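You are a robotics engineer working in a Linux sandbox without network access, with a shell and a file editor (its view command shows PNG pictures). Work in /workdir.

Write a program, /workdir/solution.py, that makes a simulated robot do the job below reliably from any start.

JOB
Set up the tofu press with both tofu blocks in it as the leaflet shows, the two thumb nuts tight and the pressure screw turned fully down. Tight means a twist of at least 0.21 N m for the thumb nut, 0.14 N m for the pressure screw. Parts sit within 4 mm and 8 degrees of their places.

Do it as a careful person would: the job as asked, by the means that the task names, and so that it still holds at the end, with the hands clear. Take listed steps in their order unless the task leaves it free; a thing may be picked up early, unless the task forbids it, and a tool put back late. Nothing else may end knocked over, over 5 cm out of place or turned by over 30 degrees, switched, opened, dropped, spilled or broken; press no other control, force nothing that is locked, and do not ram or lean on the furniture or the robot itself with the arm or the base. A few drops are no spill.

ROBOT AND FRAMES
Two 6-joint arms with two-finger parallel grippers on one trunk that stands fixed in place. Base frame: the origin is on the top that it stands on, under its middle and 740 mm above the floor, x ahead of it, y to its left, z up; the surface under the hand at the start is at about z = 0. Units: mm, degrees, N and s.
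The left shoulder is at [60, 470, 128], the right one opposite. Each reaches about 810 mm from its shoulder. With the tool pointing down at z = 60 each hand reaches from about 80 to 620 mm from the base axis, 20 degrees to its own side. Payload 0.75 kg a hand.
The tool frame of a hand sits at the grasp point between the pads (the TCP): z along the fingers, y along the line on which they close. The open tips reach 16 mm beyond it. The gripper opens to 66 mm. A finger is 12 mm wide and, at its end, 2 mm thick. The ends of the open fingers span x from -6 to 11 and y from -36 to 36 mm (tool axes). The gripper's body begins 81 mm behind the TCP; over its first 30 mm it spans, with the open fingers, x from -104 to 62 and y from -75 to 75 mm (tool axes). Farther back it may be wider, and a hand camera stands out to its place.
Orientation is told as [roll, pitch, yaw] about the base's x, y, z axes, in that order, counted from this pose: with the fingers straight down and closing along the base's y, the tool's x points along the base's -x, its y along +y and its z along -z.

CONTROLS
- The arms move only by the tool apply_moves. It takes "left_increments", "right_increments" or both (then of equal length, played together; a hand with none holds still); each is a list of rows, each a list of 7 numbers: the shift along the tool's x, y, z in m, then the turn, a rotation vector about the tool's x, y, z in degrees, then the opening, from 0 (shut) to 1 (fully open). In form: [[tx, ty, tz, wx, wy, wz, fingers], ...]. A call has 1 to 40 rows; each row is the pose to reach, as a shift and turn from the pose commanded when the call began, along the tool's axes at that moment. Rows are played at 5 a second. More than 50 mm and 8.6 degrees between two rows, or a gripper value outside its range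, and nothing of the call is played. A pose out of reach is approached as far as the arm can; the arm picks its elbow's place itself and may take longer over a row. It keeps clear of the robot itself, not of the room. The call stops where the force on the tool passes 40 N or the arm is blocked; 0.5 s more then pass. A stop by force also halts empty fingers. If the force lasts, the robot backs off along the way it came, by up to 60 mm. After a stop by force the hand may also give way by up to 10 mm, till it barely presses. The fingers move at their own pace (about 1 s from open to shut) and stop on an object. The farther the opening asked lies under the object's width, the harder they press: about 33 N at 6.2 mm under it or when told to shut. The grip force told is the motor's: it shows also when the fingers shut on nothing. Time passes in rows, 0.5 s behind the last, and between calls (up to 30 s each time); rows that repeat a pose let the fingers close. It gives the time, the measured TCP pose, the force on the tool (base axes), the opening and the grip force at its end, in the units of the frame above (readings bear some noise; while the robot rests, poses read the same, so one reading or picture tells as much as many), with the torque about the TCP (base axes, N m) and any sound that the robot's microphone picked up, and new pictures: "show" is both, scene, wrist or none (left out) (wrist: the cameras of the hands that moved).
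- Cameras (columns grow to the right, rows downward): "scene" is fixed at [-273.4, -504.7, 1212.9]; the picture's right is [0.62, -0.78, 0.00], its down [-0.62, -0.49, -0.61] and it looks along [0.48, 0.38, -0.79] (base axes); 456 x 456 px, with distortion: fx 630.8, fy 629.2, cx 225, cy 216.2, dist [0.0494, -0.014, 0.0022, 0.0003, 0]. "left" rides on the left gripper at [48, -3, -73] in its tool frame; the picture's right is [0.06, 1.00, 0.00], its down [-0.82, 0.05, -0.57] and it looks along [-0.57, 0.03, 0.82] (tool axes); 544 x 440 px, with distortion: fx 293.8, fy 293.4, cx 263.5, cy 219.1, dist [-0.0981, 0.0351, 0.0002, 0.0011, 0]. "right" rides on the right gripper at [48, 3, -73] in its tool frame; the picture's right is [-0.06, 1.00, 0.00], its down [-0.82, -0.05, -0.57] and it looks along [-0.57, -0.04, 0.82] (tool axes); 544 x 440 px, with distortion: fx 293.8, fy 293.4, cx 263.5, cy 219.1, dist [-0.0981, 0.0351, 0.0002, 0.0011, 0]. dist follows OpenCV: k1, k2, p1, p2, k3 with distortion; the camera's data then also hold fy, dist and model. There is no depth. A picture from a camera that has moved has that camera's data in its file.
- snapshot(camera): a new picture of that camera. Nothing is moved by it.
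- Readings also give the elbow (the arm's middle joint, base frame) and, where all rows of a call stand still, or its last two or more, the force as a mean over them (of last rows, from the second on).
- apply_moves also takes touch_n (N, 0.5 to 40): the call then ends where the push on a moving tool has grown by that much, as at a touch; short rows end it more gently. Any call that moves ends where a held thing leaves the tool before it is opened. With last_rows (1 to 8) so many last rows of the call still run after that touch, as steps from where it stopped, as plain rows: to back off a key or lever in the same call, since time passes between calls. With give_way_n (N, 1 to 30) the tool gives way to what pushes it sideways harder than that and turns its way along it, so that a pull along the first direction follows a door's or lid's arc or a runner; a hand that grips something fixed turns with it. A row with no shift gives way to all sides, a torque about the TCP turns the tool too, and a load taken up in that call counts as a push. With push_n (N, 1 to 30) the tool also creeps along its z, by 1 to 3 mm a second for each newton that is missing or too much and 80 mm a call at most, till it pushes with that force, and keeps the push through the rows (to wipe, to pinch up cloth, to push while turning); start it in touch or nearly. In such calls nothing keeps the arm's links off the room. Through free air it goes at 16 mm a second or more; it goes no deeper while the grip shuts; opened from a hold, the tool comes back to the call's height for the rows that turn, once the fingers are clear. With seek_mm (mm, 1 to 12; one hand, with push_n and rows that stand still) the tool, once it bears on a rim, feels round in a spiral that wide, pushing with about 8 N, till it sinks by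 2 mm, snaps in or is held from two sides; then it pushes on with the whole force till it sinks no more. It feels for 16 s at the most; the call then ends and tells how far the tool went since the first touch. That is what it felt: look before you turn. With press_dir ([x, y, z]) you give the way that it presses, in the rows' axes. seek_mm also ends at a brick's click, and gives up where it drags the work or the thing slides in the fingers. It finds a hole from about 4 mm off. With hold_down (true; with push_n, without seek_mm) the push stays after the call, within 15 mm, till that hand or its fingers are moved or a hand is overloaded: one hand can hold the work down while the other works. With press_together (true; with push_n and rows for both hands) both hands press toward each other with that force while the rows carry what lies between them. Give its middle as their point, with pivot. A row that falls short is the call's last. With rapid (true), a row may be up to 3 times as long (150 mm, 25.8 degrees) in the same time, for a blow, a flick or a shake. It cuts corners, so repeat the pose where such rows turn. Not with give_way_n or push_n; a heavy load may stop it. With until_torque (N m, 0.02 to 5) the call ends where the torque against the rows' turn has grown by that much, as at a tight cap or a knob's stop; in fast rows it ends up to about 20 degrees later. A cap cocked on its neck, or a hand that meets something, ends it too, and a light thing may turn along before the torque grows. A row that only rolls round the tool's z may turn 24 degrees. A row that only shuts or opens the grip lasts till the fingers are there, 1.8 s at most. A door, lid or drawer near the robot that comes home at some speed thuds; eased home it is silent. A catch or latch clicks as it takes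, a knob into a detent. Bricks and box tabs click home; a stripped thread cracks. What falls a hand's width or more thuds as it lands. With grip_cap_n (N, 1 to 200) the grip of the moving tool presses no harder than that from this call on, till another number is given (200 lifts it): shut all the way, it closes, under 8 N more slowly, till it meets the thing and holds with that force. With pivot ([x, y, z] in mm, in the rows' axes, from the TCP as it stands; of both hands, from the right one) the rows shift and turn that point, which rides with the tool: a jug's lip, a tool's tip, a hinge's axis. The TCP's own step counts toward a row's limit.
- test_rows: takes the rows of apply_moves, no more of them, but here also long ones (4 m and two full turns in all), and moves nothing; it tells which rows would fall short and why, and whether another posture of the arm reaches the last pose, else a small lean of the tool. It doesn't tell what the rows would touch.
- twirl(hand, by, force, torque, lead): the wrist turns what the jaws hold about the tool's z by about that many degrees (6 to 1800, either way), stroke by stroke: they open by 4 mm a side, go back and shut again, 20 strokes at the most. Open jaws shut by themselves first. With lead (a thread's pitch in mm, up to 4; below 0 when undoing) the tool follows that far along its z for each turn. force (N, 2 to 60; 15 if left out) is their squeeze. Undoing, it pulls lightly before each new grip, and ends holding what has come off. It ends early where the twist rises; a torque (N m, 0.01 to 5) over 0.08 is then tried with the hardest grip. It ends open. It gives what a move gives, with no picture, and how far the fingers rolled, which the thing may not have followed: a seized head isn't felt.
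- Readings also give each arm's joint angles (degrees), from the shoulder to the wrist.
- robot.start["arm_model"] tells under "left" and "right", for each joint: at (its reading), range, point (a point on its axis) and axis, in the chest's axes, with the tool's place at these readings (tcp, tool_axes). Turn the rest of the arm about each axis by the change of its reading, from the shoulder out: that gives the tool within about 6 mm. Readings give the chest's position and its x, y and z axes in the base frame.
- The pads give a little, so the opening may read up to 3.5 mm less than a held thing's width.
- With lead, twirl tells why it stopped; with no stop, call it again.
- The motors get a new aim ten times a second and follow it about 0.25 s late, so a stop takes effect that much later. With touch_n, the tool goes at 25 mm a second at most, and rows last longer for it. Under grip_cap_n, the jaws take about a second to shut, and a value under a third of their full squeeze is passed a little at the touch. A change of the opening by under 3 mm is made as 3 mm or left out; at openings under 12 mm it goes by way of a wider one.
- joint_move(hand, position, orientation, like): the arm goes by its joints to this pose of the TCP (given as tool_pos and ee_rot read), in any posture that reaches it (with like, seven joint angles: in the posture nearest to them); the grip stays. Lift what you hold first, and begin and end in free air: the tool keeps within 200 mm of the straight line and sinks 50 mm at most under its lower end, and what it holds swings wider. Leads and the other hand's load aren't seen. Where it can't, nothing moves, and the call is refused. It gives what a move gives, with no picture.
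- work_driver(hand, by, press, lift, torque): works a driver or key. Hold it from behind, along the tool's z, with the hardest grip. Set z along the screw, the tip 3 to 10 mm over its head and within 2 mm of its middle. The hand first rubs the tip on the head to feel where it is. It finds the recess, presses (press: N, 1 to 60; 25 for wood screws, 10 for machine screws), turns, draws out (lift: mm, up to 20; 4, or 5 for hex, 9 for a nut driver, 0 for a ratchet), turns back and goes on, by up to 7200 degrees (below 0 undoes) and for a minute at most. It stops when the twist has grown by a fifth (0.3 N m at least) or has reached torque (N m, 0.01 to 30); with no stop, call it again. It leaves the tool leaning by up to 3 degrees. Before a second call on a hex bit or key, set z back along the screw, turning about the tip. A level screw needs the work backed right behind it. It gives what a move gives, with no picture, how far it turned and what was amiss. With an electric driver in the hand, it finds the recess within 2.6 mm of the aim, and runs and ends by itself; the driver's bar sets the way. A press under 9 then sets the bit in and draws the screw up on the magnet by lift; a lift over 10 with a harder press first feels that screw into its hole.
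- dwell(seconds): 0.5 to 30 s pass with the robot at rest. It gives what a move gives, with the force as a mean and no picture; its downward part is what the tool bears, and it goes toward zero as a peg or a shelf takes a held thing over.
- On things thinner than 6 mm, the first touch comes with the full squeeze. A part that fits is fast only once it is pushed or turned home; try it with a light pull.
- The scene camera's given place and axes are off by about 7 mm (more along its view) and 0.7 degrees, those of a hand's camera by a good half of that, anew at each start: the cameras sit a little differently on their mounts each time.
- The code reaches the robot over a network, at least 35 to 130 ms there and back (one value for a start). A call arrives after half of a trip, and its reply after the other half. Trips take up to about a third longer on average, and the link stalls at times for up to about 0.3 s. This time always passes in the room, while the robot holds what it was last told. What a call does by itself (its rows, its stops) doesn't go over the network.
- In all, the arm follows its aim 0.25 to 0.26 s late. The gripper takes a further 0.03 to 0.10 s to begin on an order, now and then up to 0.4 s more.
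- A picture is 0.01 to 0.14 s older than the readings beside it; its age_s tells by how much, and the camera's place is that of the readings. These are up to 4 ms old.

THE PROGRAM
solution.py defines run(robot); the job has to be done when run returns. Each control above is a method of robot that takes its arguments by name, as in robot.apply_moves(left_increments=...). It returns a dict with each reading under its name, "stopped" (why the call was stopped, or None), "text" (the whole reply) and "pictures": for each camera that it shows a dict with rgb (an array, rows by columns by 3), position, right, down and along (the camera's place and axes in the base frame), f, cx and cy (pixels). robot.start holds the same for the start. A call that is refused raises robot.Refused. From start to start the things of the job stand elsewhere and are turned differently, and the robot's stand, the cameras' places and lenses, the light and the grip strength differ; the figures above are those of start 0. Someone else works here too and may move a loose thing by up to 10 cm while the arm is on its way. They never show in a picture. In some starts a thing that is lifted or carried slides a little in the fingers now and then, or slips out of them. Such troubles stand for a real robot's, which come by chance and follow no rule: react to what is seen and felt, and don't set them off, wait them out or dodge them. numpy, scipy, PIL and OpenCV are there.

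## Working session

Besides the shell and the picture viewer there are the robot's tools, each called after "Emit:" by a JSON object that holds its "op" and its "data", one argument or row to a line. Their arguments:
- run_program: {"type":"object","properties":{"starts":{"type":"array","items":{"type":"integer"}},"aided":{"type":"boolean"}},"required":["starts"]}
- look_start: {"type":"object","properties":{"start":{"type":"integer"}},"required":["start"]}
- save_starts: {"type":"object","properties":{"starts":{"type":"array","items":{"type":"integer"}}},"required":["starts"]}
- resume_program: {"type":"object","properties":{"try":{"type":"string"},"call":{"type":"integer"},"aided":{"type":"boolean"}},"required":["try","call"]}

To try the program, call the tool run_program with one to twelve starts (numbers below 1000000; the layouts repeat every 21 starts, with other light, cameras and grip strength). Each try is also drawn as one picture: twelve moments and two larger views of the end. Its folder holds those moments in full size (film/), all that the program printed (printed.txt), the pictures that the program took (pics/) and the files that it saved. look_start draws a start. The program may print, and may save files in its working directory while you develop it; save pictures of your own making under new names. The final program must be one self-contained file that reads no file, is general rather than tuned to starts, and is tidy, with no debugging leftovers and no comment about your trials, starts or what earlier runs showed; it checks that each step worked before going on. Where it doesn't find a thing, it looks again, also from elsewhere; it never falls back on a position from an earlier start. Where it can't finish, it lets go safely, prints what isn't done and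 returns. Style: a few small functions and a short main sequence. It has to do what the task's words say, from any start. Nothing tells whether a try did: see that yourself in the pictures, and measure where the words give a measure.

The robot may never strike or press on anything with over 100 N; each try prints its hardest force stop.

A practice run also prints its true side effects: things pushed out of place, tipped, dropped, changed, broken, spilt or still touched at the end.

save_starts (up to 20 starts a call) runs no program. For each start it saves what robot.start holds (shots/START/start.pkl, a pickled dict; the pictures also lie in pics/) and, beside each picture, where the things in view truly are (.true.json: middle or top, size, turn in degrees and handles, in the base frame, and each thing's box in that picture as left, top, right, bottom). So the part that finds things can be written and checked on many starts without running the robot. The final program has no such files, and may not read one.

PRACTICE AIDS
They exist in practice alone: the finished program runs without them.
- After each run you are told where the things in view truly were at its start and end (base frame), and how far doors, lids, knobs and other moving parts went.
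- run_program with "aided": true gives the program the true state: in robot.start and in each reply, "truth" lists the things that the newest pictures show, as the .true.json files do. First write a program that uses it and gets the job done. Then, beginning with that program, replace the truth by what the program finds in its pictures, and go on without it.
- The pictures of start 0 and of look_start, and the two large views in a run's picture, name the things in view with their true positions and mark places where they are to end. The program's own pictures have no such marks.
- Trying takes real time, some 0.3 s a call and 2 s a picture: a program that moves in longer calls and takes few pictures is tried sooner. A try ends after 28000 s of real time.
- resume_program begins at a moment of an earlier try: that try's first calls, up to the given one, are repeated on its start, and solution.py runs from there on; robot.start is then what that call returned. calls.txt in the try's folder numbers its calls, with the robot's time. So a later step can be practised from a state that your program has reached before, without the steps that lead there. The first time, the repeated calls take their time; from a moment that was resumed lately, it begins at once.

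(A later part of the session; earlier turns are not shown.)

```bash
cd /workdir; ls runs/039*; ls runs/039/* | head -30; cat dev/t.sh dev/show.sh dev/end.py dev/tr.py dev/crop.py; cat dev/ed.py
```

```text
runs/039_start0:
calls.txt
ck0.pkl
ck1.pkl
ck2.pkl
ck3.pkl
ck4.pkl
ck99.pkl
film
film.png
l0003.pkl
l0005.pkl
l0007.pkl
l0009.pkl
l0030.pkl
l0032.pkl
l0049.pkl
l0051.pkl
l0055.pkl
l0057.pkl
l0067.pkl
l0070.pkl
l0076.pkl
l0087.pkl
l0090.pkl
l0092.pkl
l0102.pkl
l0105.pkl
l0113.pkl
l0126.pkl
l0129.pkl
l0131.pkl
l0143.pkl
l0146.pkl
l0152.pkl
l0169.pkl
l0172.pkl
l0174.pkl
l0186.pkl
l0195.pkl
l0198.pkl
l0200.pkl
l0219.pkl
l0222.pkl
l0224.pkl
l0236.pkl
l0239.pkl
l0245.pkl
l0264.pkl
l0271.pkl
pics
printed.txt
solution.py
trace.txt
v0003.jpg
v0005.jpg
v0007.jpg
v0009.jpg
v0030.jpg
v0032.jpg
v0049.jpg
v0051.jpg
v0055.jpg
v0057.jpg
v0067.jpg
v0070.jpg
v0076.jpg
v0087.jpg
v0090.jpg
v0092.jpg
v0102.jpg
v0105.jpg
v0113.jpg
v0126.jpg
v0129.jpg
v0131.jpg
v0143.jpg
v0146.jpg
v0152.jpg
v0169.jpg
v0172.jpg
v0174.jpg
v0186.jpg
v0195.jpg
v0198.jpg
v0200.jpg
v0219.jpg
v0222.jpg
v0224.jpg
v0236.jpg
v0239.jpg
v0245.jpg
v0264.jpg
v0271.jpg

runs/039_start3:
calls.txt
ck0.pkl
ck1.pkl
ck10.pkl
ck11.pkl
ck12.pkl
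ck2.pkl
ck3.pkl
ck4.pkl
ck5.pkl
ck6.pkl
ck7.pkl
ck8.pkl
ck9.pkl
ck99.pkl
film
film.png
l0003.pkl
l0005.pkl
l0007.pkl
l0009.pkl
l0030.pkl
l0032.pkl
l0052.pkl
l0054.pkl
l0057.pkl
l0059.pkl
l0069.pkl
l0072.pkl
l0079.pkl
l0088.pkl
l0091.pkl
l0093.pkl
l0103.pkl
l0106.pkl
l0113.pkl
l0126.pkl
l0129.pkl
l0131.pkl
l0143.pkl
l0146.pkl
l0153.pkl
l0172.pkl
l0175.pkl
l0177.pkl
l0193.pkl
l0195.pkl
l0212.pkl
l0214.pkl
l0227.pkl
l0230.pkl
l0236.pkl
l0255.pkl
l0259.pkl
l0261.pkl
l0263.pkl
l0265.pkl
l0267.pkl
l0270.pkl
l0272.pkl
l0282.pkl
l0285.pkl
l0291.pkl
l0300.pkl
l0303.pkl
l0305.pkl
l0315.pkl
l0318.pkl
l0325.pkl
l0341.pkl
l0344.pkl
l0346.pkl
l0356.pkl
l0359.pkl
l0364.pkl
l0373.pkl
l0376.pkl
l0378.pkl
l0388.pkl
l0391.pkl
l0397.pkl
l0406.pkl
l0409.pkl
l0411.pkl
l0422.pkl
l0425.pkl
l0431.pkl
l0446.pkl
l0458.pkl
l0469.pkl
l0481.pkl
l0493.pkl
l0504.pkl
l0516.pkl
l0532.pkl
l0534.pkl
l0537.pkl
l0539.pkl
l0549.pkl
l0552.pkl
l0558.pkl
l0572.pkl
l0585.pkl
l0597.pkl
l0609.pkl
l0620.pkl
l0632.pkl
l0643.pkl
l0660.pkl
l0666.pkl
l0668.pkl
l0678.pkl
l0681.pkl
l0687.pkl
l0693.pkl
l0700.pkl
l0718.pkl
l0730.pkl
l0743.pkl
l0754.pkl
l0766.pkl
l0777.pkl
l0789.pkl
l0806.pkl
pics
printed.txt
solution.py
trace.txt
v0003.jpg
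v0005.jpg
v0007.jpg
v0009.jpg
v0030.jpg
v0032.jpg
v0052.jpg
v0054.jpg
v0057.jpg
v0059.jpg
v0069.jpg
v0072.jpg
v0079.jpg
v0088.jpg
v0091.jpg
v0093.jpg
v0103.jpg
v0106.jpg
v0113.jpg
v0126.jpg
v0129.jpg
v0131.jpg
v0143.jpg
v0146.jpg
v0153.jpg
v0172.jpg
v0175.jpg
v0177.jpg
v0193.jpg
v0195.jpg
v0212.jpg
v0214.jpg
v0227.jpg
v0230.jpg
v0236.jpg
v0255.jpg
v0259.jpg
v0261.jpg
v0263.jpg
v0265.jpg
v0267.jpg
v0270.jpg
v0272.jpg
v0282.jpg
v0285.jpg
v0291.jpg
v0300.jpg
v0303.jpg
v0305.jpg
v0315.jpg
v0318.jpg
v0325.jpg
v0341.jpg
v0344.jpg
v0346.jpg
v0356.jpg
v0359.jpg
v0364.jpg
v0373.jpg
v0376.jpg
v0378.jpg
v0388.jpg
v0391.jpg
v0397.jpg
v0406.jpg
v0409.jpg
v0411.jpg
v0422.jpg
v0425.jpg
v0431.jpg
v0446.jpg
v0458.jpg
v0469.jpg
v0481.jpg
v0493.jpg
v0504.jpg
v0516.jpg
v0532.jpg
v0534.jpg
v0537.jpg
v0539.jpg
v0549.jpg
v0552.jpg
v0558.jpg
v0572.jpg
v0585.jpg
v0597.jpg
v0609.jpg
v0620.jpg
v0632.jpg
v0643.jpg
v0660.jpg
v0666.jpg
v0668.jpg
v0678.jpg
v0681.jpg
v0687.jpg
v0693.jpg
v0700.jpg
v0718.jpg
v0730.jpg
v0743.jpg
v0754.jpg
v0766.jpg
v0777.jpg
v0789.jpg
v0806.jpg
#!/bin/bash
# t.sh run from to [width]
awk -v a=$2 -v b=$3 '$1>=a && $1<=b' /workdir/runs/$1/trace.txt | grep -v bias | cut -c1-${4:-150}
#!/bin/bash
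# show.sh run cols scale n1 n2 ...
r=$1; c=$2; s=$3; shift 3; f=""; for n in "$@"; do f="$f runs/$r/$(printf 'v%04d.jpg' $n)"; done
python3 dev/mont.py dev/m1.png $c $s n $f
# summary of runs: failures and final offsets (from last truths)
import sys,glob,pickle,numpy as np,re
for d in sorted(sum((glob.glob('/workdir/runs/%s_start*'%a) for a in sys.argv[1:]),[]),key=lambda d:(d[14:17],int(d.split('start')[1]))):
    L=open(d+'/trace.txt').read().split('\n'); steps=[l for l in L if '== step' in l]
    print('#',d[14:],'calls',L[-2].split()[0],'last',steps[-1].split('step')[1] if steps else '')
    for l in L:
        if '>>' in l and not re.search('>> (==|lowered|off|regrip)',l): print('    ',l.replace('>> ','')[:150])
import pickle,sys,glob
run=sys.argv[1]
for n in sys.argv[2:]:
    o=pickle.load(open('/workdir/runs/%s/l%04d.pkl'%(run,int(n)),'rb'))
    print(n,'; '.join('%s %s y%d t%d'%(t['name'][-9:],[int(c) for c in t['centre']],t['yaw'],t['tilt']) for t in o['truth'] if 'yaw' in t and not any(w in t['name'] for w in('tray','leaflet'))))
# crop.py x0 y0 x1 y1 zoom cols run:n ...   (overlay crops, coordinates in source pixels)
import sys,cv2,numpy as np
x0,y0,x1,y1=[int(int(a)*1.5) for a in sys.argv[1:5]]; z=float(sys.argv[5])/1.5; cols=int(sys.argv[6]); ims=[]
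for a in sys.argv[7:]:
    if ':' in a: run,a=a.split(':')
    im=cv2.resize(cv2.imread('/workdir/runs/%s/v%04d.jpg'%(run,int(a)))[y0:y1,x0:x1],None,fx=z,fy=z,interpolation=cv2.INTER_CUBIC)
    cv2.putText(im,run[:3]+run[9:]+':'+a,(3,15),0,.5,(0,0,255),1); ims.append(im)
while len(ims)%cols: ims.append(ims[0]*0)
cv2.imwrite('/workdir/dev/m1.png',np.vstack([np.hstack(ims[i:i+cols]) for i in range(0,len(ims),cols)]))
A='/workdir/src/a_geometry.py';B='/workdir/src/b_vision.py';C='/workdir/src/c_arm.py';D='/workdir/src/d_skills.py';J='/workdir/src/e_job.py';H='/workdir/dev/hooks.py'
def sub(f,a,b,n=1):
    s=open(f).read(); assert s.count(a)>=1,(f,a); open(f,'w').write(s.replace(a,b) if n==0 else s.replace(a,b,n))
def cut(f,a,b,new):
    s=open(f).read(); i=s.index(a); j=s.index(b,i) if b else len(s); open(f,'w').write(s[:i]+new+s[j:])ls: cannot access 'runs/039/*': No such file or directory
```

```bash
cd /workdir; dev/t.sh 039_start0 126 275 170; cat runs/039_start0/printed.txt | tail -20
```

```text
126    obs base True r0.72 s0.90/218 shift [-0.4  0.1  0.  -0.   0.   0.1] at [236.3 -10.5   0.2]
126    obs mold True r0.81 s0.89/260 r0.79 s0.88/259 shift [-0.3  0.6  0.5  0.2  0.  -0.1] at [236.5 -11.   26.8]
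126 >> off mold [-0.3  0.6  0.5  0.2  0.  -0.1]
126 >> == step 3 first tofu block
127 test every row is in reach
128 apply l [471.6 293.1 110. ] F [-5.3  1.  -0.5] M 0.08 op 66.1 0.1 
129    obs tofu block True r0.93 s1.00/66 shift [-0.3  0.3  0.5 -0.  -0.  -0.1] at [468.5 294.2   5.3]
129    obs tofu block True r0.86 s1.00/39 shift [ 0.1  0.3  0.4 -0.1  0.   0. ] at [458.8 370.4   4.9]
130 apply l [470.1 293.8  75.3] F [ 1.5 -0.6  2.8] M -0.04 op 66.1 0.0 
131    obs tofu block True r0.82 s1.00/66 shift [ 0.  0. -0. -0. -0.  0.] at [468.6 294.2   5.1]
131    obs tofu block True r0.80 s1.00/32 shift [-0.  0.  0. -0.  0. -0.] at [458.7 370.4   4.9]
132 apply l [469.4 293.5  71.5] F [-0.2 -0.7  1.6] M 0.03 op 66.1 0.0 
133 apply l [469.8 292.1  67.3] F [ 0.3 -0.5  2.3] M 0.05 op 66.1 0.0 
134 apply l [469.4 292.   62.2] F [ 1.2 -0.2  1.5] M 0.0 op 66.1 0.1 
135 apply l [469.  292.7  57.4] F [ 0.6 -0.4  2.2] M -0.06 op 66.1 0.1 
136 apply l [470.  293.2  53.5] F [0.4 0.  1.8] M 0.11 op 66.1 0.0 
137 apply l [469.6 293.   49.4] F [1.1 0.  2. ] M -0.1 op 66.1 0.0 
137    glide True [-0.  -0.2 -0.3] [ 0.3 -0.  -0. ]
138 apply l [469.  293.4  46.2] F [ 2.5 -0.9  1.5] M 0.02 op 57.1 0.1 {'grip_cap_n': 6}
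139 apply l [467.9 293.5  46.4] F [-4.1  1.2  0.7] M -0.01 op 53.1 0.6 {'grip_cap_n': 6}
140 apply l [468.2 293.4  46.2] F [2.6 0.1 3.5] M -0.02 op 49.6 2.7 {'grip_cap_n': 6}
141 apply l [468.4 293.3  46. ] F [ 3.3 -1.   2.2] M 0.01 op 46.1 4.2 {'grip_cap_n': 6}
142 apply l [468.4 292.5  85.5] F [-0.5 -0.6 -4. ] M 0.04 op 46.1 4.6 
143    obs tofu block True r0.69 s0.94/51 shift [-0.7 -0.2  0.1 -0.3  0.4  0.2] at [467.1 293.9  45.2]
144 test every row is in reach
145 apply l [209.7 -12.5 167.9] F [-1.5  8.2 -2.5] M -0.07 op 46.1 4.8 
146    obs base True r0.69 s0.83/183 r0.67 s0.86/181 shift [-0.1 -0.  -0.   0.  -0.   0. ] at [236.3 -10.6   0.2]
146    obs mold True r0.71 s0.89/105 r0.63 s0.61/108 shift [-0.   0.   0.   0.  -0.2  0.1] at [236.7 -11.   26.8]
146    obs tofu block True r0.65 s0.68/51 r0.78 s1.00/52 shift [ 0.   0.   0.1  0.  -0.1 -0.1] at [208.1  -9.7 127.7]
147 apply l [212.2 -13.7 152.5] F [-0.8 -0.9  0.5] M 0.06 op 46.1 4.2 
148 apply l [212.6 -14.6 148.7] F [-0.8 -0.7  1. ] M 0.04 op 46.1 4.4 
149 apply l [212.5 -13.2 144. ] F [ 0.6 -0.1  0.5] M 0.01 op 46.1 5.3 
150 apply l [212.9 -13.8 139.3] F [ 0.1 -0.3  0.9] M 0.03 op 46.1 4.9 
151 apply l [212.6 -13.3 132.8] F [ 1.2 -2.3  0.8] M 0.05 op 46.1 4.6 
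151    glide True [-0.  -0.2  2.1] [ 0.1 -0.  -0.3]
151 >> lowered tofu block 60 [ 0.   0.2 57.9] [0.1 0.  0.3]
152    obs base True r0.72 s0.84/172 r0.66 s0.87/165 shift [-0.   0.1  0.   0.  -0.   0. ] at [236.4 -10.5   0.2]
152    obs mold True r0.71 s0.92/171 shift [ 0.   0.   0.2 -0.   0.  -0. ] at [236.7 -11.   27. ]
152    obs tofu block True r0.78 s0.88/51 r0.80 s0.94/51 shift [ 0.   0.   0.   0.  -0.1 -0. ] at [210.7 -10.8  92.6]
153 apply l [212.5 -13.  127.6] F [ 0.4 -2.1  1.2] M -0.07 op 46.1 4.3 
154 apply l [212.8 -13.6 125.1] F [-0.4 -1.9  0.7] M -0.1 op 46.1 4.5 
155 apply l [212.6 -13.  122.2] F [ 0.6 -1.6  0.7] M -0.08 op 46.1 4.2 
155    glide True [ 0.  -0.2  1. ] [-0.  -0.2  0. ]
155 >> lowered tofu block 48 [-0.   0.2 47. ] [-0.   0.2 -0. ]
156 apply l [212.6 -13.2 118.4] F [-0.6 -0.4  2.1] M -0.03 op 46.1 4.6 
157 apply l [212.5 -12.4 112.9] F [-0.4  1.4  0.6] M -0.05 op 46.1 4.5 
158 apply l [212.9 -13.7 108.5] F [ 0.1 -1.   1.2] M -0.05 op 46.1 4.6 
159 apply l [212.5 -13.  104.3] F [-0.7 -0.2  1.2] M -0.06 op 46.1 4.7 
160 apply l [212.9 -13.2 100.8] F [ 0.  -0.6  0.8] M -0.03 op 46.1 4.4 
161 apply l [212.1 -12.6  96.3] F [-0.5 -1.1  0.9] M -0.02 op 46.1 5.0 
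162 apply l [212.8 -12.5  91.7] F [-0.7 -0.8  1. ] M 0.1 op 46.1 4.9 
163 apply l [213.2 -13.1  87.6] F [-1.  -0.8  1.1] M 0.0 op 46.1 4.9 
164 apply l [212.2 -12.7  83.2] F [-0.2 -1.5  1. ] M 0.03 op 46.1 4.9 
164    glide True [ 0.5 -0.1  0.1] [-0.1 -0.3  0. ]
164 >> lowered tofu block 8 [-0.5  0.1  7.9] [-0.1  0.3 -0. ]
165 apply l [211.4 -12.3  81.8] F [-2.4  3.8  0.6] M 0.04 op 58.0 0.1 
166 apply l [211.4 -12.3  81.8] F [-1.2  3.9  0.4] M 0.03 op 58.0 0.1 
167 apply l [211.  -12.7 124.1] F [-0.7  0.4 -3.2] M -0.03 op 58.0 0.2 
168 apply l [210.9 -12.2 124.6] F [-0.6 -1.3 -3.7] M -0.06 op 66.1 0.1 
169    obs base True r0.76 s0.89/204 r0.70 s0.87/210 shift [ 0.1  0.1  0.  -0.  -0.  -0. ] at [236.5 -10.4   0.2]
169    obs mold True r0.84 s0.94/378 shift [ 0.  -0.   0.1 -0.   0.  -0. ] at [236.6 -10.8  27.1]
169    obs tofu block True r0.81 s0.89/36 r0.78 s0.83/41 shift [ 0.5  0.1 -0.2  0.   0.   0.3] at [210.1 -10.6  34.9]
169 >> off tofu block [ 0.5  0.1 -0.2  0.   0.   0.3]
169 >> == step 4 second tofu block
170 test every row is in reach
171 apply l [462.3 370.2 111.5] F [-5.3  0.7 -0.2] M 0.04 op 66.1 0.2 
172    obs tofu block True r0.88 s0.98/66 shift [-0.  0.  0. -0. -0.  0.] at [458.7 370.4   5. ]
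173 apply l [461.6 369.5  75.3] F [ 0.5 -1.3  2.4] M 0.03 op 66.1 0.0 
174    obs tofu block True r0.84 s0.98/66 shift [-0.  0.  0. -0. -0.  0.] at [458.7 370.4   5. ]
175 apply l [461.4 369.4  71.6] F [ 0.4 -0.1  2.3] M 0.04 op 66.1 0.1 
176 apply l [459.7 367.6  66.3] F [-0.9  0.1  1.1] M 0.0 op 66.1 0.0 
177 apply l [460.6 369.   61.9] F [ 0.6 -0.2  2.1] M -0.07 op 66.1 0.1 
178 apply l [462.1 368.8  57.7] F [ 0.7 -0.9  1.9] M 0.06 op 66.1 0.1 
179 apply l [460.1 368.6  53.4] F [ 0.2 -0.6  2.5] M 0.01 op 66.1 0.1 
180 apply l [461.  368.5  48.8] F [ 0.8 -0.4  2.5] M -0.05 op 66.1 0.0 
180    glide True [-0.2  0.2 -0. ] [0.1 0.6 0.2]
181 apply l [459.8 369.3  47. ] F [-1.8  0.7  1.1] M 0.01 op 57.1 0.0 {'grip_cap_n': 6}
182 apply l [460.1 369.4  46.9] F [-1.8  0.2  1.4] M -0.05 op 53.4 1.9 {'grip_cap_n': 6}
183 apply l [460.6 369.   46.7] F [ 3.  -0.4  0.7] M -0.01 op 49.3 0.0 {'grip_cap_n': 6} stopped in row 2 (left hand): the held thing left the tool; the commanded pose is
184 apply l [460.5 369.1  46.6] F [1.6 0.1 0.4] M 0.02 op 46.7 3.5 {'grip_cap_n': 6}
185 apply l [461.1 368.2  88.4] F [ 0.2 -0.8 -3.7] M 0.0 op 45.5 3.4 
186    obs tofu block True r0.73 s0.94/51 shift [-0.  -0.1  0.  -0.   0.1 -0. ] at [459.  369.4  46.8]
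187 test every row is in reach
188 apply l [456.7 356.9 170.8] F [-2.2 -0.8 -1.3] M -0.03 op 45.8 0.0  heard: thud stopped in row 8 (left hand): the held thing left the tool; the commanded pose is now 
188 >> second tofu block: the left arm was stopped: stopped in row 8 (left hand): the held thing left the tool; the commanded pose is now the measured one
189 apply l [454.7 357.7 221.4] F [ 0.8 -0.2 -2.7] M -0.03 op 45.8 0.0 
190 apply l [454.7 357.4 222.2] F [ 0.8 -0.3 -2.6] M 0.02 op 57.7 0.0 
191 apply l [454.8 357.4 222.5] F [ 1.   0.1 -3.1] M -0.03 op 57.7 0.0 
192 apply l [453.5 358.1 273.4] F [-6.   1.2 -4.5] M -0.08 op 57.7 0.1 
193 apply r [ 257.8 -424.5  262.1] F [0.8 0.7 0.5] M -0.03 op 66.1 0.1 
194 apply l [414.1 371.1 259.4] F [ 7.5 -1.3  2.8] M -0.07 op 57.7 0.2 
195    search TOFU 0.91 [462.1 371.5   3.6]
195    obs tofu block True r0.91 s1.00/66 shift [-0.4 -0.4 -1.7 -0.1  0.1  0.6] at [462.6 371.1   1.9]
196 test every row is in reach
197 apply l [462.5 369.1 103.7] F [-0.2 -0.4  1.2] M 0.02 op 65.8 0.0 
198    obs tofu block True r0.90 s0.94/66 shift [-0.4  0.9  0.7 -0.1 -0.1 -0.1] at [461.7 370.7   2.6]
199 apply l [463.7 369.3  73. ] F [1.1 0.7 2.5] M -0.04 op 65.8 0.1 
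200    obs tofu block True r0.85 s0.88/66 r0.85 s0.85/66 shift [ 0.1  0.   0.2 -0.  -0.1  0. ] at [461.7 370.7   2.7]
201 apply l [463.9 368.2  69.6] F [0.3 1.1 1.7] M 0.04 op 65.8 0.0 
202 apply l [462.9 368.3  64.5] F [1.  0.6 2. ] M -0.07 op 65.8 0.0 
203 apply l [463.1 368.2  60.1] F [ 1.  -0.2  1.9] M 0.03 op 65.8 0.0 
204 apply l [463.1 368.1  55.4] F [1.1 0.1 2.3] M 0.06 op 65.8 0.0 
205 apply l [464.4 370.4  51.6] F [0.  0.4 1.7] M -0.09 op 65.8 0.1 
206 apply l [462.  368.8  48.8] F [1.2 1.  2.6] M 0.04 op 65.8 0.2 
207 apply l [463.4 368.3  46.3] F [ 0.9 -0.9  1.7] M 0.02 op 65.8 0.0 
207    glide True [-0.2  0.4  0.3] [0.5 0.4 0.1]
208 apply l [462.5 368.3  45.9] F [0.9 0.5 1.2] M 0.09 op 58.9 0.0 {'grip_cap_n': 6}
209 apply l [462.5 368.4  45.6] F [-1.4  0.1  1.9] M -0.05 op 52.8 0.7 {'grip_cap_n': 6}
210 apply l [462.3 368.6  45.2] F [-1.1  1.   2.3] M -0.02 op 49.6 2.5 {'grip_cap_n': 6}
211 apply l [462.3 368.7  45.1] F [-1.2 -0.2  2.1] M -0.05 op 45.8 4.8 {'grip_cap_n': 6}
212 apply l [464.  367.7  62.6] F [3.5 0.  0.1] M -0.06 op 44.7 0.1  stopped in row 2 (left hand): the held thing left the tool; the commanded pose is now the measured on
212 >> second tofu block: the left arm was stopped: stopped in row 2 (left hand): the held thing left the tool; the commanded pose is now the measured one
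213 apply l [462.4 368.3 104.3] F [ 0.1  0.1 -3.2] M 0.02 op 44.7 0.0 
214 apply l [462.8 368.  105.7] F [ 2.  -0.1 -1.1] M 0.0 op 57.7 0.1 
215 apply l [462.9 368.  105.9] F [ 2.6 -0.6 -2.1] M 0.02 op 57.7 0.1 
216 apply l [461.6 368.4 147.3] F [ 0.6  0.7 -3.1] M -0.03 op 57.7 0.1 
217 apply r [ 257.8 -424.5  262.1] F [-0.4  0.2  1. ] M 0.01 op 66.1 0.1 
218 apply l [421.2 379.6 260.6] F [ 1.9 -0.7 -2. ] M -0.08 op 57.7 0.0 
219    search TOFU 0.89 [464.3 370.4   4.5]
219    obs tofu block True r0.89 s0.95/66 shift [ 0.2 -0.5 -1.5 -0.   0.   1.6] at [464.7 370.6   3. ]
220 test every row is in reach
221 apply l [464.7 369.7 106.6] F [-0.4 -0.6  1.9] M 0.05 op 65.8 0.1 
222    obs tofu block True r0.75 s0.76/66 r0.82 s0.70/66 shift [ 0.2  0.8  0.9 -0.  -0.1 -0.1] at [464.  370.8   3.9]
223 apply l [465.  369.7  73.2] F [0.5 0.3 1.7] M 0.08 op 65.8 0.1 
224    obs tofu block True r0.67 s0.78/66 r0.68 s0.66/66 shift [ 0.  -0.   0.2  0.  -0.  -0.1] at [464.  370.8   4.1]
225 apply l [466.1 369.3  68.7] F [0.4 0.1 1.7] M 0.08 op 65.8 0.1 
226 apply l [466.  369.4  64.4] F [0.6 0.1 1.7] M 0.07 op 65.8 0.0 
227 apply l [465.3 368.8  59.7] F [ 0.5 -0.5  1.7] M -0.04 op 65.8 0.0 
228 apply l [465.3 368.8  56.2] F [1.  0.6 2.7] M -0.05 op 65.8 0.1 
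229 apply l [465.4 369.   52.4] F [0.5 0.4 2. ] M 0.09 op 65.8 0.1 
230 apply l [465.8 369.   48.6] F [-0.3 -0.2  1.6] M 0.11 op 65.8 0.2 
230    glide True [-0.4  0.1 -0.5] [0.2 0.3 0. ]
231 apply l [464.7 368.9  46.3] F [ 1.8 -0.9  1.6] M 0.09 op 58.9 0.1 {'grip_cap_n': 6}
232 apply l [464.5 369.1  46.1] F [-0.4 -0.1  1.2] M 0.0 op 52.8 0.1 {'grip_cap_n': 6}
233 apply l [464.3 369.3  46. ] F [-0.3  0.2  0.1] M -0.02 op 49.0 1.1 {'grip_cap_n': 6}
234 apply l [463.9 369.5  46. ] F [-2.2  0.8  0.6] M -0.05 op 44.4 1.5 {'grip_cap_n': 6} stopped in row 2 (left hand): the held thing left the tool; the commanded pose is
235 apply l [465.8 369.2  88.1] F [ 0.9  0.6 -3.1] M 0.0 op 44.9 0.0 
236    obs tofu block True r0.49 s0.49/49 r0.57 s0.58/50 r0.75 s0.90/53 shift [  0.9   3.2 -13.8   5.2   2.2   0.5] at [461.4 371.5  33.3]
237 test every row is in reach
238 apply l [256.2 -11.7 185.4] F [-2.8  7.9 -3.5] M 0.04 op 44.9 0.0 
239    obs base True r0.76 s0.95/223 shift [ 0. -0. -0.  0.  0. -0.] at [236.4 -10.6   0.2]
239    obs mold True r0.81 s0.91/205 shift [ 0.   0.  -0.  -0.   0.1  0. ] at [236.3 -11.1  27.1]
239    obs tofu block True r0.32 r0.53 s0.54/55 r0.59 s0.61/60 shift [-22.5   2.4 -18.3   3.4  28.6   1.9] at [237.5  -9.  111.6]
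240 apply l [242.1  -8.8 182.4] F [ 2.6 -7.6  0.2] M 0.0 op 44.9 0.0 
241 apply l [241.9  -9.6 179.8] F [ 0.5 -1.1  3.7] M 0.0 op 44.9 0.1 
242 apply l [241.6  -8.1 175.3] F [-0.1 -1.1  2.4] M -0.01 op 44.9 0.1 
243 apply l [241.7  -9.2 171.9] F [ 0.2 -0.3  3. ] M -0.04 op 44.9 0.0 
244 apply l [242.7  -8.4 167.6] F [ 0.  -1.1  2.7] M -0.03 op 44.9 0.0 
244    glide True [-1.4 -0.3 -0.4] [-0.3 -0.2  0.3]
244 >> lowered tofu block 60 [ 1.4  0.3 60.4] [-0.   0.2 -0.4]
245    obs base True r0.80 s0.94/323 shift [ 0.  -0.1 -0.  -0.   0.   0. ] at [236.2 -10.7   0.2]
245    obs mold True r0.77 s0.84/189 r0.76 s0.86/189 shift [-0. -0. -0.  0.  0. -0.] at [236.4 -11.3  27.1]
245    obs tofu block True r0.27 r0.49 s0.36/39 r0.51 s0.60/38 shift [-17.5   1.5  -7.7  -1.2  -1.2  -0.1] at [247.2  -9.7  88.2]
246 apply l [251.2  -9.8 164.1] F [-0.7 -0.3  2. ] M 0.01 op 44.9 0.0 
247 apply l [254.5  -8.6 162.2] F [ 0.8 -0.3  2. ] M -0.02 op 44.9 0.0 
247    glide True [-2.2 -1.  -0.3] [ 1.  -5.9  0.3]
247 >> lowered tofu block 48 [ 2.4  0.9 48.3] [ 1.5  5.8 -0.4]
248 apply l [259.4 -12.7 158.8] F [-1.6  5.9 -0.3] M 0.03 op 44.9 0.0 
249 apply l [259.  -12.4 153.4] F [-0.1  1.   1.2] M -0.06 op 44.9 0.1 
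250 apply l [260.7 -12.5 150.3] F [ 0.3 -0.5  2.7] M -0.01 op 44.9 0.0 
251 apply l [260.  -11.1 145.2] F [-1.8  1.4  1. ] M -0.02 op 44.9 0.0 
252 apply l [259.5 -11.5 140.1] F [-1.2 -1.4  1.5] M -0.01 op 44.9 0.1 
253 apply l [260.7 -12.2 136.6] F [0.4 0.1 1.1] M -0.05 op 44.9 0.1 
254 apply l [260.6 -11.4 131.6] F [-0.1 -0.5  1.4] M 0.0 op 44.9 0.1 
255 apply l [260.2 -11.2 128. ] F [ 1.  -0.1  2.1] M -0.01 op 44.9 0.1 
256 apply l [259.9 -12.3 124.2] F [ 0.7 -1.1  2.1] M 0.02 op 44.9 0.0 
257 apply l [259.7 -10.4 121.3] F [-1.   2.8  1.3] M -0.05 op 44.9 0.2 
257    glide True [ 0.5 -1.8  1.6] [-0.4 -0.1 -0.2]
258 apply l [259.7 -12.2 121.6] F [ 0.3  2.2 -1.3] M -0.06 op 44.9 0.0 
259 apply l [260.1 -13.  122.2] F [ 0.7 -2.6  0.8] M 0.04 op 44.9 0.1 
259 >> lowered tofu block 8 [ 0.2 -1.8  7.3] [0.3 0.4 0.1]
260 apply l [260.2 -13.  122.2] F [ 0.2 -0.7 -0.9] M -0.02 op 58.0 0.1 
261 apply l [260.2 -12.9 122.3] F [ 0.2 -0.1  0.2] M 0.04 op 58.0 0.0 
262 apply l [239.4  -7.  161.7] F [ 0.  -4.3 -1. ] M 0.11 op 58.0 0.0 
263 apply l [238.8  -7.2 162.5] F [ 0.  -2.  -1.8] M -0.01 op 65.8 0.1 
264    obs base True r0.81 s0.95/370 shift [ 0.  -0.1 -0.  -0.   0.   0. ] at [236.3 -10.8   0.2]
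264    obs mold True r0.76 s0.85/327 r0.75 s0.87/326 shift [-0.  0. -0.  0.  0. -0.] at [236.5 -11.3  27. ]
264    obs tofu block True r0.62 s0.67/35 r0.74 s0.87/35 r0.69 s1.00/48 shift [-6.2  1.8 -0.9 -0.  -0.1  0.1] at [256.3  -9.7  34.1]
264 >> off tofu block [-6.2  1.8 -0.9 -0.  -0.1  0.1]
264 >> second tofu block: the tofu block does not sit right
265 apply l [238.7  -7.3 163. ] F [-0.2 -1.9 -2.1] M -0.01 op 65.8 0.0 
266 apply l [238.8  -7.  209.7] F [-0.7 -0.4 -3. ] M 0.04 op 65.8 0.0 
267 apply r [ 257.8 -424.5  262.1] F [ 0.4 -0.1 -0.6] M -0.03 op 66.1 0.0 
268 test left hand would fall short: row 3, 4 (row 3: joint 6 at its end (1 is at the shoulder); sh
269 test every row is in reach
270 apply l [256.4 -11.6 142.7] F [-4.1  8.6 -2.5] M 0.04 op 65.8 0.1 
271    obs tofu block False r0.27 r0.53 s0.57/53 r0.73 s0.59/63 shift [-0.  0.  0.  0.  0. -0.] at [256.3  -9.7  34.1]
271    obs base True r0.77 s0.94/233 shift [ 0.1  0.2  0.   0.   0.  -0. ] at [236.4 -10.7   0.2]
271    obs drip pan True r0.73 s0.73/109 r0.81 s0.72/109 r0.74 s0.75/110 shift [-0.1 -0.1  0.  -0.   0.  -0.1] at [236.4 -11.5  22.7]
271    obs mold True r0.74 s0.89/343 r0.74 s0.91/347 shift [ 0. -0.  0. -0.  0. -0.] at [236.5 -11.2  27.1]
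271    obs tofu block True r0.90 s0.95/37 shift [-0.   0.  -0.1  0.  -0.  -0.1] at [210.  -11.   34.7]
271 >> second tofu block: the tofu block is no longer there
272 apply l [256.6 -11.8 142.8] F [-3.5  8.5 -1.2] M 0.05 op 65.8 0.0 
273 apply l [256.6 -12.2 192.6] F [-4.5  9.1 -3.4] M -0.04 op 65.8 0.1 
274 apply r [ 257.8 -424.5  262.1] F [ 0.1 -0.2  0. ] M 0.01 op 66.1 0.1 
274 >> == end
```

```bash
cd /workdir; dev/t.sh 039_start3 128 256 170 | grep -v "apply l.*op 66"; tail -5 runs/039_start3/printed.txt
```

```text
129    obs tofu block True r0.85 s1.00/66 shift [-0.1 -0.  -0.3 -0.   0.  -0. ] at [466.  353.3   6.2]
131    obs tofu block True r0.83 s1.00/66 shift [-0.1 -0.1 -0.  -0.  -0.  -0. ] at [466.  353.2   6.2]
137    glide True [-0.3  1.3 -0.6] [ 0.5  0.5 -0.1]
138 apply l [468.7 351.4  46.3] F [0.5 0.7 1. ] M -0.07 op 57.1 0.1 {'grip_cap_n': 6}
139 apply l [468.9 351.4  46.3] F [0.1 0.8 1. ] M -0.05 op 52.7 0.8 {'grip_cap_n': 6} stopped in row 2 (left hand): the held thing left the tool; the commanded pose is no
140 apply l [469.1 351.2  46.3] F [ 0.2 -0.2  1.6] M -0.02 op 49.0 2.7 {'grip_cap_n': 6}
141 apply l [469.1 351.4  46.3] F [ 2.3 -0.5  1.6] M 0.05 op 46.6 4.7 {'grip_cap_n': 6}
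142 apply l [470.7 351.8  87.8] F [ 1.1 -0.6 -4.2] M -0.05 op 46.6 3.8 
143    obs tofu block True r0.80 s0.98/51 shift [-0.6 -0.3  0.2 -0.3  0.2 -0. ] at [467.4 353.   47.9]
144 test every row is in reach
145 apply l [211.4 -14.8 169. ] F [-3.   8.8 -3.8] M -0.12 op 46.6 4.0 
146    obs base True r0.69 s0.91/171 shift [ 0.2  0.  -0.  -0.   0.  -0. ] at [236.2  -9.2  -0.1]
146    obs mold True r0.67 s0.84/137 r0.67 s0.85/138 shift [-0.   0.   0.1  0.  -0.1  0. ] at [236.1  -9.6  26.6]
146    obs tofu block True r0.75 s0.88/51 r0.76 s0.88/51 shift [ 0.1 -0.   0.1 -0.  -0.2  0. ] at [209.5 -10.8 129.4]
147 apply l [213.3 -11.5 147.8] F [ 3.  -9.7 -0.4] M 0.1 op 46.6 4.4 
148 apply l [212.4 -13.2 145.3] F [ 0.7 -3.   1.3] M 0.07 op 46.6 4.4 
149 apply l [212.3 -11.9 140.7] F [-0.7  0.5 -0.3] M -0.09 op 46.6 3.9 
150 apply l [212.1 -11.9 140. ] F [ 1.1 -1.4  0.3] M -0.03 op 46.6 4.3 
151 apply l [212.  -11.5 136.3] F [ 0.9 -1.8  1.3] M 0.01 op 46.6 4.2 
152 apply l [214.  -12.5 134.4] F [ 0.4 -2.1  1.8] M 0.07 op 46.6 3.8 
152    glide True [-1.9  0.5 -0.2] [-0.4  0.1  0. ]
152 >> lowered tofu block 60 [ 1.9 -0.6 60.2] [-0.4 -0.1 -0. ]
153    obs base True r0.67 s0.88/179 r0.68 s0.89/180 shift [-0.   0.1 -0.   0.   0.   0. ] at [236.3  -9.3  -0.1]
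153    obs mold True r0.73 s0.90/184 r0.72 s0.90/183 shift [-0.   0.   0.2 -0.  -0.  -0. ] at [236.1  -9.7  26.8]
153    obs tofu block True r0.78 s0.92/51 shift [ 0.   0.   0.1  0.  -0.1 -0. ] at [212.   -8.8  94.4]
154 apply l [212.7 -12.2 132.1] F [ 0.1 -0.3  1.9] M -0.02 op 46.6 4.3 
155 apply l [212.1 -11.2 124.1] F [ 0.7 -3.2  1. ] M 0.04 op 46.6 4.1 
156 apply l [212.1 -11.  123. ] F [-1.2  3.3 -1.7] M 0.01 op 46.6 3.9 
156    glide True [ 0.5 -1.4 -0.5] [-0.  -0.5  0. ]
156 >> lowered tofu block 48 [-0.5  1.4 48.5] [-0.   0.5 -0. ]
157 apply l [211.8 -13.4 119.4] F [ 0.7 -2.2  0.6] M -0.05 op 46.6 4.2 
158 apply l [213.1 -12.3 114.8] F [ 0.5 -2.2 -0.1] M 0.03 op 46.6 3.9 
159 apply l [211.9 -12.9 110.9] F [-0.1  1.   0.5] M -0.03 op 46.6 3.9 
160 apply l [213.1 -12.  107.1] F [-0.3  0.2  1.2] M 0.09 op 46.6 4.2 
161 apply l [211.8 -11.8 101. ] F [ 0.5 -1.7  0.7] M 0.04 op 46.6 3.8 
162 apply l [212.1 -12.   97.3] F [ 0.  -0.6  1.6] M 0.09 op 46.6 3.9 
163 apply l [213.4 -10.7  91.3] F [0.5 0.3 1.6] M -0.08 op 46.6 4.1 
164 apply l [211.9 -13.1  87.8] F [ 0.6 -1.1  1.1] M 0.07 op 46.6 4.3 
165 apply l [211.8 -12.   84.8] F [0.4 1.7 0.4] M -0.02 op 46.6 4.1 
166 apply l [213.3 -12.3  82.5] F [ 0.6 -1.9  3.4] M 0.0 op 46.6 4.0 
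166    glide True [-1.2  0.2  0. ] [-0.3 -0.1 -0.1]
167 apply l [212.3 -12.   82.4] F [-2.   3.7 -2.4] M 0.01 op 46.6 3.6 
167 >> lowered tofu block 8 [-0.1  0.1  7.9] [-0.2  0.4  0. ]
168 apply l [212.4 -12.4  82.8] F [-0.6  0.2 -0.3] M -0.06 op 57.5 0.0 
169 apply l [212.4 -12.5  82.9] F [ 0.1 -0.7 -0.4] M -0.04 op 57.5 0.0 
170 apply l [212.8 -11.3 125.4] F [ 0.3 -0.5 -3.8] M -0.07 op 57.5 0.0 
171 apply l [213.3 -11.3 126.6] F [ 1.4 -3.4 -2.4] M -0.05 op 65.6 0.1 
172    obs base True r0.70 s0.90/210 shift [ 0.  -0.2 -0.   0.   0.   0. ] at [236.3  -9.1  -0.1]
172    obs mold True r0.78 s0.89/379 r0.75 s0.89/386 shift [ 0.1 -0.1  0.  -0.   0.   0. ] at [235.8  -9.2  26.8]
172    obs tofu block True r0.83 s0.85/39 r0.86 s0.84/42 shift [-0.1  0.5 -0.5 -0.  -0.  -0.1] at [209.9  -8.4  34.3]
172 >> off tofu block [-0.1  0.5 -0.5 -0.  -0.  -0.1]
172 >> == step 4 second tofu block
173 test every row is in reach
174 apply l [440.2 208.1 109.4] F [ 0.2 -0.5  2.3] M 0.04 op 65.6 0.1 
175    obs tofu block True r0.91 s1.00/66 shift [ 0.7  1.1  0.9 -0.1  0.  -0.1] at [435.6 213.5   5.4]
176 apply l [437.8 212.9  73.6] F [ 0.7 -1.2  2. ] M 0.09 op 65.6 0.1 
177    obs tofu block True r0.86 s0.98/66 shift [ 0. -0.  0. -0.  0.  0.] at [435.6 213.5   5.4]
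178 apply l [438.2 210.7  70.3] F [1.  0.1 2.2] M 0.07 op 65.6 0.0 
179 apply l [438.8 210.1  66.7] F [ 0.8 -1.1  3.2] M 0.02 op 65.6 0.1 
180 apply l [437.8 211.6  61.4] F [ 1.2 -0.6  2.4] M -0.01 op 65.6 0.0 
181 apply l [439.2 210.9  55.7] F [ 1.  -0.5  2.4] M -0.04 op 65.6 0.0 
182 apply l [438.8 209.   51. ] F [-0.5 -0.1  1.3] M 0.07 op 65.6 0.1 
183 apply l [439.1 210.5  48.5] F [ 1.1 -0.1  2.9] M -0.07 op 65.6 0.1 
183    glide True [-0.6  0.2 -1.2] [-0.2  0.3 -0. ]
184 apply l [438.8 211.3  47.4] F [-1.9  0.7  1. ] M -0.01 op 56.4 0.2 {'grip_cap_n': 6}
185 apply l [438.7 211.6  47.3] F [0.1 0.4 2.1] M -0.04 op 52.7 0.6 {'grip_cap_n': 6} stopped in row 2 (left hand): the held thing left the tool; the commanded pose is no
186 apply l [438.4 211.7  47.4] F [-0.4  0.2  1.8] M -0.02 op 46.2 20.0 {'grip_cap_n': 6}
187 apply l [438.9 211.7  47.5] F [ 0.3  0.1 -0.4] M 0.04 op 44.5 0.5 {'grip_cap_n': 6} stopped in row 2 (left hand): the held thing left the tool; the commanded pose is 
187 >> second tofu block: the fingers shut to 44 mm on the tofu block
188 apply l [438.9 212.1  47.7] F [ 0.7  0.3 -0.8] M -0.01 op 56.8 0.0 
189 apply l [440.5 210.2 100.6] F [ 0.2  0.2 -3.6] M 0.04 op 56.8 0.1 
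190 apply r [ 259.3 -424.2  261.4] F [ 0.3 -0.3 -0.4] M 0.01 op 66.0 0.0 
191 test every row is in reach
192 apply l [439.4 211.  110.8] F [ 3.8 -2.  -1.4] M -0.08 op 65.6 0.0 
193    obs tofu block True r0.71 s0.76/66 r0.76 s0.81/66 shift [ 0.   0.3 -0.1 -0.  -0.1 -0.1] at [435.3 213.5   5.3]
194 apply l [436.1 210.3  75.2] F [1.1 0.1 2. ] M -0.03 op 65.6 0.2 
195    obs tofu block True r0.67 s0.72/66 r0.64 s0.80/66 r0.71 s0.80/66 shift [-0.   0.1  0.  -0.   0.  -0. ] at [435.2 213.5   5.3]
196 apply l [436.8 209.7  70.4] F [ 0.  -0.2  2.7] M -0.02 op 65.6 0.1 
197 apply l [436.7 209.8  66.6] F [ 0.2 -0.6  2.3] M 0.04 op 65.6 0.1 
198 apply l [437.5 209.3  61.1] F [ 0.5 -1.   1.7] M -0.02 op 65.6 0.0 
199 apply l [436.6 209.7  56. ] F [ 0.5 -0.7  1.7] M -0.01 op 65.6 0.1 
200 apply l [437.4 209.4  52.2] F [ 1.2 -0.9  2.8] M -0.03 op 65.6 0.0 
201 apply l [437.3 209.2  49.2] F [-0.3  0.3  2.4] M -0.02 op 65.6 0.0 
202 apply l [436.7 208.9  46.1] F [-0.2 -1.   1.6] M 0.04 op 65.6 0.0 
202    glide True [0.3 0.6 1. ] [-0.4  0.3 -0.3]
203 apply l [436.8 209.5  45.6] F [0.8 0.7 1.1] M -0.04 op 58.8 0.1 {'grip_cap_n': 6}
204 apply l [436.8 209.4  44.1] F [ 2.6 -1.4  1.6] M 0.02 op 54.7 0.1 {'grip_cap_n': 6}
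205 apply l [436.3 209.6  43.3] F [ 2.4 -1.4  0.8] M 0.02 op 47.9 0.9 {'grip_cap_n': 6}
206 apply l [435.9 209.9  43.5] F [ 0.2 -0.6  1.1] M 0.02 op 44.9 0.3 {'grip_cap_n': 6} stopped in row 2 (left hand): the held thing left the tool; the commanded pose is 
206 >> second tofu block: the fingers shut to 45 mm on the tofu block
207 apply l [436.  210.7  43.6] F [-0.1  0.4 -0.3] M -0.05 op 57.5 0.1 
208 apply l [437.  208.2  97. ] F [ 0.5  0.1 -3.2] M -0.05 op 57.5 0.0 
209 apply r [ 259.3 -424.2  261.4] F [ 0.  -1.2  0.2] M 0.04 op 66.0 0.1 
210 test every row is in reach
212    obs tofu block True r0.75 s0.62/66 r0.70 s0.75/66 r0.73 s0.81/66 shift [-0.2 -0.4 -0.2  0.  -0.1 -0. ] at [435.6 213.3   5.1]
214    obs tofu block True r0.70 s0.78/66 r0.69 s0.78/66 shift [-0.  -0.1 -0.1  0.  -0.  -0. ] at [435.7 213.3   5. ]
221    glide True [-0.5 -0.2  0.4] [0.5 0.1 0.3]
222 apply l [438.4 209.9  44.7] F [-1.4  1.2  2.1] M 0.02 op 57.1 0.1 {'grip_cap_n': 6}
223 apply l [438.6 209.3  43.7] F [ 1.7 -1.6  0.4] M 0.0 op 53.0 0.0 {'grip_cap_n': 6}
224 apply l [438.3 209.8  43.5] F [-0.8  1.1  0.5] M 0.0 op 49.0 0.0 {'grip_cap_n': 6}
225 apply l [437.1 210.7  43.3] F [-3.6  2.3 -0.2] M -0.01 op 44.5 1.6 {'grip_cap_n': 6} stopped in row 2 (left hand): the held thing left the tool; the commanded pose is
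226 apply l [438.6 210.1  84.7] F [ 0.3 -1.5 -4.4] M 0.01 op 44.5 1.8 
227    obs tofu block True r0.67 s0.89/49 r0.68 s0.88/48 shift [ 0.8  0.   0.1  0.1 -0.2 -0.3] at [435.6 213.7  46.6]
228 test every row is in reach
229 apply l [259.3 -15.1 164.4] F [  5.3 -11.6   0.7] M 0.0 op 44.5 1.8 
230    obs base True r0.64 s0.87/177 r0.60 s0.71/198 shift [ 0.1  0.1 -0.  -0.   0.   0.1] at [236.3  -9.2  -0.2]
230    obs mold True r0.66 s0.83/144 r0.67 s0.86/143 shift [ 0.1 -0.   0.1 -0.   0.1  0. ] at [235.4  -9.2  26.9]
230    obs tofu block True r0.70 s0.87/49 r0.62 s0.65/50 shift [-0.1  0.   0.   0.1  0.6  0.2] at [259.7 -11.1 126.1]
231 apply l [261.3 -14.1 148.6] F [  4.9 -11.6   0.4] M -0.07 op 44.5 2.0 
232 apply l [261.8 -15.  147.1] F [ 2.9 -6.2  1. ] M 0.09 op 44.5 1.3 
233 apply l [261.3 -14.7 144.6] F [ 2.2 -5.   0.8] M 0.07 op 44.5 2.0 
234 apply l [261.  -13.9 137.9] F [ 1.8 -6.5  0.9] M 0.07 op 44.5 1.9 
235 apply l [261.3 -14.4 133.3] F [ 1.3 -2.8  0.9] M -0.03 op 44.5 1.7 
235    glide True [-0.3 -0.  -0.3] [ 0.3 -0.1 -0. ]
235 >> lowered tofu block 60 [ 0.3  0.  60.3] [0.3 0.1 0. ]
236    obs base True r0.64 s0.88/182 r0.64 s0.89/182 shift [-0.2 -0.  -0.  -0.  -0.  -0. ] at [236.   -8.9  -0.1]
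236    obs mold True r0.78 s0.87/190 r0.79 s0.86/187 shift [ 0.1 -0.   0.1  0.  -0.  -0. ] at [235.5  -9.1  26.9]
236    obs tofu block True r0.80 s0.86/49 r0.80 s0.93/49 shift [ 0.  -0.   0.2 -0.   0.1  0.1] at [262.5 -11.   94.6]
237 apply l [259.8 -14.8 131.9] F [ 0.3 -1.2  0.9] M 0.05 op 44.5 2.1 
238 apply l [261.  -14.  127.9] F [ 1.3 -1.8  1. ] M -0.02 op 44.5 2.3 
239 apply l [261.1 -13.9 124.5] F [ 0.7 -0.9  1. ] M -0.09 op 44.5 1.2 
240 apply l [261.1 -14.6 121.9] F [ 0.3 -0.7  0.5] M 0.09 op 44.5 1.4 
240    glide True [-0.   0.4 -1. ] [ 0.3  0.  -0.1]
240 >> lowered tofu block 48 [ 0.  -0.5 49. ] [ 0.3 -0.   0.1]
241 apply l [261.  -13.9 117.1] F [ 1.3 -1.1  0.9] M -0.07 op 44.5 1.7 
242 apply l [260.9 -13.1 111. ] F [ 0.9 -2.8  0.5] M -0.04 op 44.5 2.2 
243 apply l [260.9 -14.  108.5] F [-0.1 -1.2  1.4] M -0.01 op 44.5 2.0 
244 apply l [260.9 -13.3 101.6] F [ 0.3 -0.7 -0.4] M -0.03 op 44.5 1.4 
245 apply l [261.2 -14.3  98.2] F [ 0.2 -1.2  1.9] M 0.09 op 44.5 1.8 
246 apply l [261.2 -14.4  95.8] F [ 0.1 -0.9  0.7] M -0.06 op 44.5 1.7 
247 apply l [261.1 -14.4  90. ] F [ 1.  -1.1  0.8] M -0.01 op 44.5 2.2 
248 apply l [260.9 -13.8  85.2] F [ 0.8 -1.7  1.5] M -0.02 op 44.5 2.1 
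249 apply l [261.5 -14.8  82.2] F [ 0.  -0.1  1.7] M -0.02 op 44.5 1.8 
250 apply l [261.2 -13.8  78.8] F [ 0.6 -1.5  1.1] M -0.03 op 44.5 2.0 
250    glide True [-0.3 -0.2  2.1] [ 0.3 -0.   0.1]
250 >> lowered tofu block 8 [0.3 0.2 5.9] [ 0.3  0.  -0.1]
251 apply l [260.4 -14.2  78.4] F [ 0.6 -1.5  3.4] M 0.01 op 58.5 0.1 
252 apply l [260.4 -14.1  78.3] F [ 1.  -0.9  3. ] M 0.03 op 58.5 0.0 
253 apply l [259.5 -12.8 120. ] F [-1.  -0.8 -2.9] M 0.05 op 58.5 0.0 
255    obs base True r0.69 s0.91/208 shift [-0.5 -0.  -0.  -0.  -0.  -0. ] at [236.5  -8.9  -0.1]
255    obs mold True r0.77 s0.85/331 r0.78 s0.90/338 shift [ 0.1 -0.1  0.1  0.  -0.  -0. ] at [235.4  -8.8  27. ]
255    obs tofu block True r0.72 s0.82/35 r0.82 s0.93/33 shift [ 0.2  3.  -1.  -0.1  0.  -0.1] at [261.7  -7.   34.1]
255 >> off tofu block [ 0.2  3.  -1.  -0.1  0.  -0.1]
255 >> == step 5 hands
```

```bash
cd /workdir; for d in runs/0[23]*_start*; do [ -f $d/trace.txt ] && grep -H "grip_cap_n': [0-9]}" $d/trace.txt | awk -v d=$d '{for(i=1;i<=NF;i++) if($i=="op"){printf "%s/%s%s ", $(i+1),$(i+2), ($0~/left the tool/?"*":"")}} END{if(NR) print " <-", d}'; done | cut -c1-260; sed -n 183,190p runs/039_start3/calls.txt | cut -c1-300
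```

```text
57.1/0.0 53.4/0.7 48.7/0.1* 56.0/0.0 52.2/0.8 49.6/1.3 47.6/2.9 58.9/0.0 52.2/0.8* 58.3/0.1 52.2/0.9 49.6/2.6 47.6/3.5  <- runs/038_start0
57.8/0.0 52.5/0.8* 58.5/0.1 53.0/0.6 49.5/3.1 47.0/4.6 57.0/0.0 52.5/1.6* 58.5/0.0 53.2/1.0 49.8/2.9 47.0/3.8  <- runs/038_start2
57.1/0.0 53.0/0.7 47.9/19.3 46.2/5.3 61.2/3.7 61.2/4.2 61.2/3.9 60.9/3.2 64.9/6.7 64.9/5.9 64.9/5.7 64.9/6.2  <- runs/038_start3
57.1/0.1 53.1/0.6 49.6/2.7 46.1/4.2 57.1/0.0 53.4/1.9 49.3/0.0* 46.7/3.5 58.9/0.0 52.8/0.7 49.6/2.5 45.8/4.8 58.9/0.1 52.8/0.1 49.0/1.1 44.4/1.5*  <- runs/039_start0
57.1/0.1 52.7/0.8* 49.0/2.7 46.6/4.7 56.4/0.2 52.7/0.6* 46.2/20.0 44.5/0.5* 58.8/0.1 54.7/0.1 47.9/0.9 44.9/0.3* 57.1/0.1 53.0/0.0 49.0/0.0 44.5/1.6*  <- runs/039_start3
183 258.7 s apply_moves
184 260.2 s apply_moves
185 261.4 s apply_moves
186 263.2 s apply_moves
187 264.9 s apply_moves
188 265.9 s apply_moves
189 268.0 s apply_moves
190 269.0 s apply_moves
```

```bash
cd /workdir; python3 dev/crop.py 150 100 400 330 1.6 3 039_start3:175 193 227 039_start0:172 198 222
```

```text
(no output)
```

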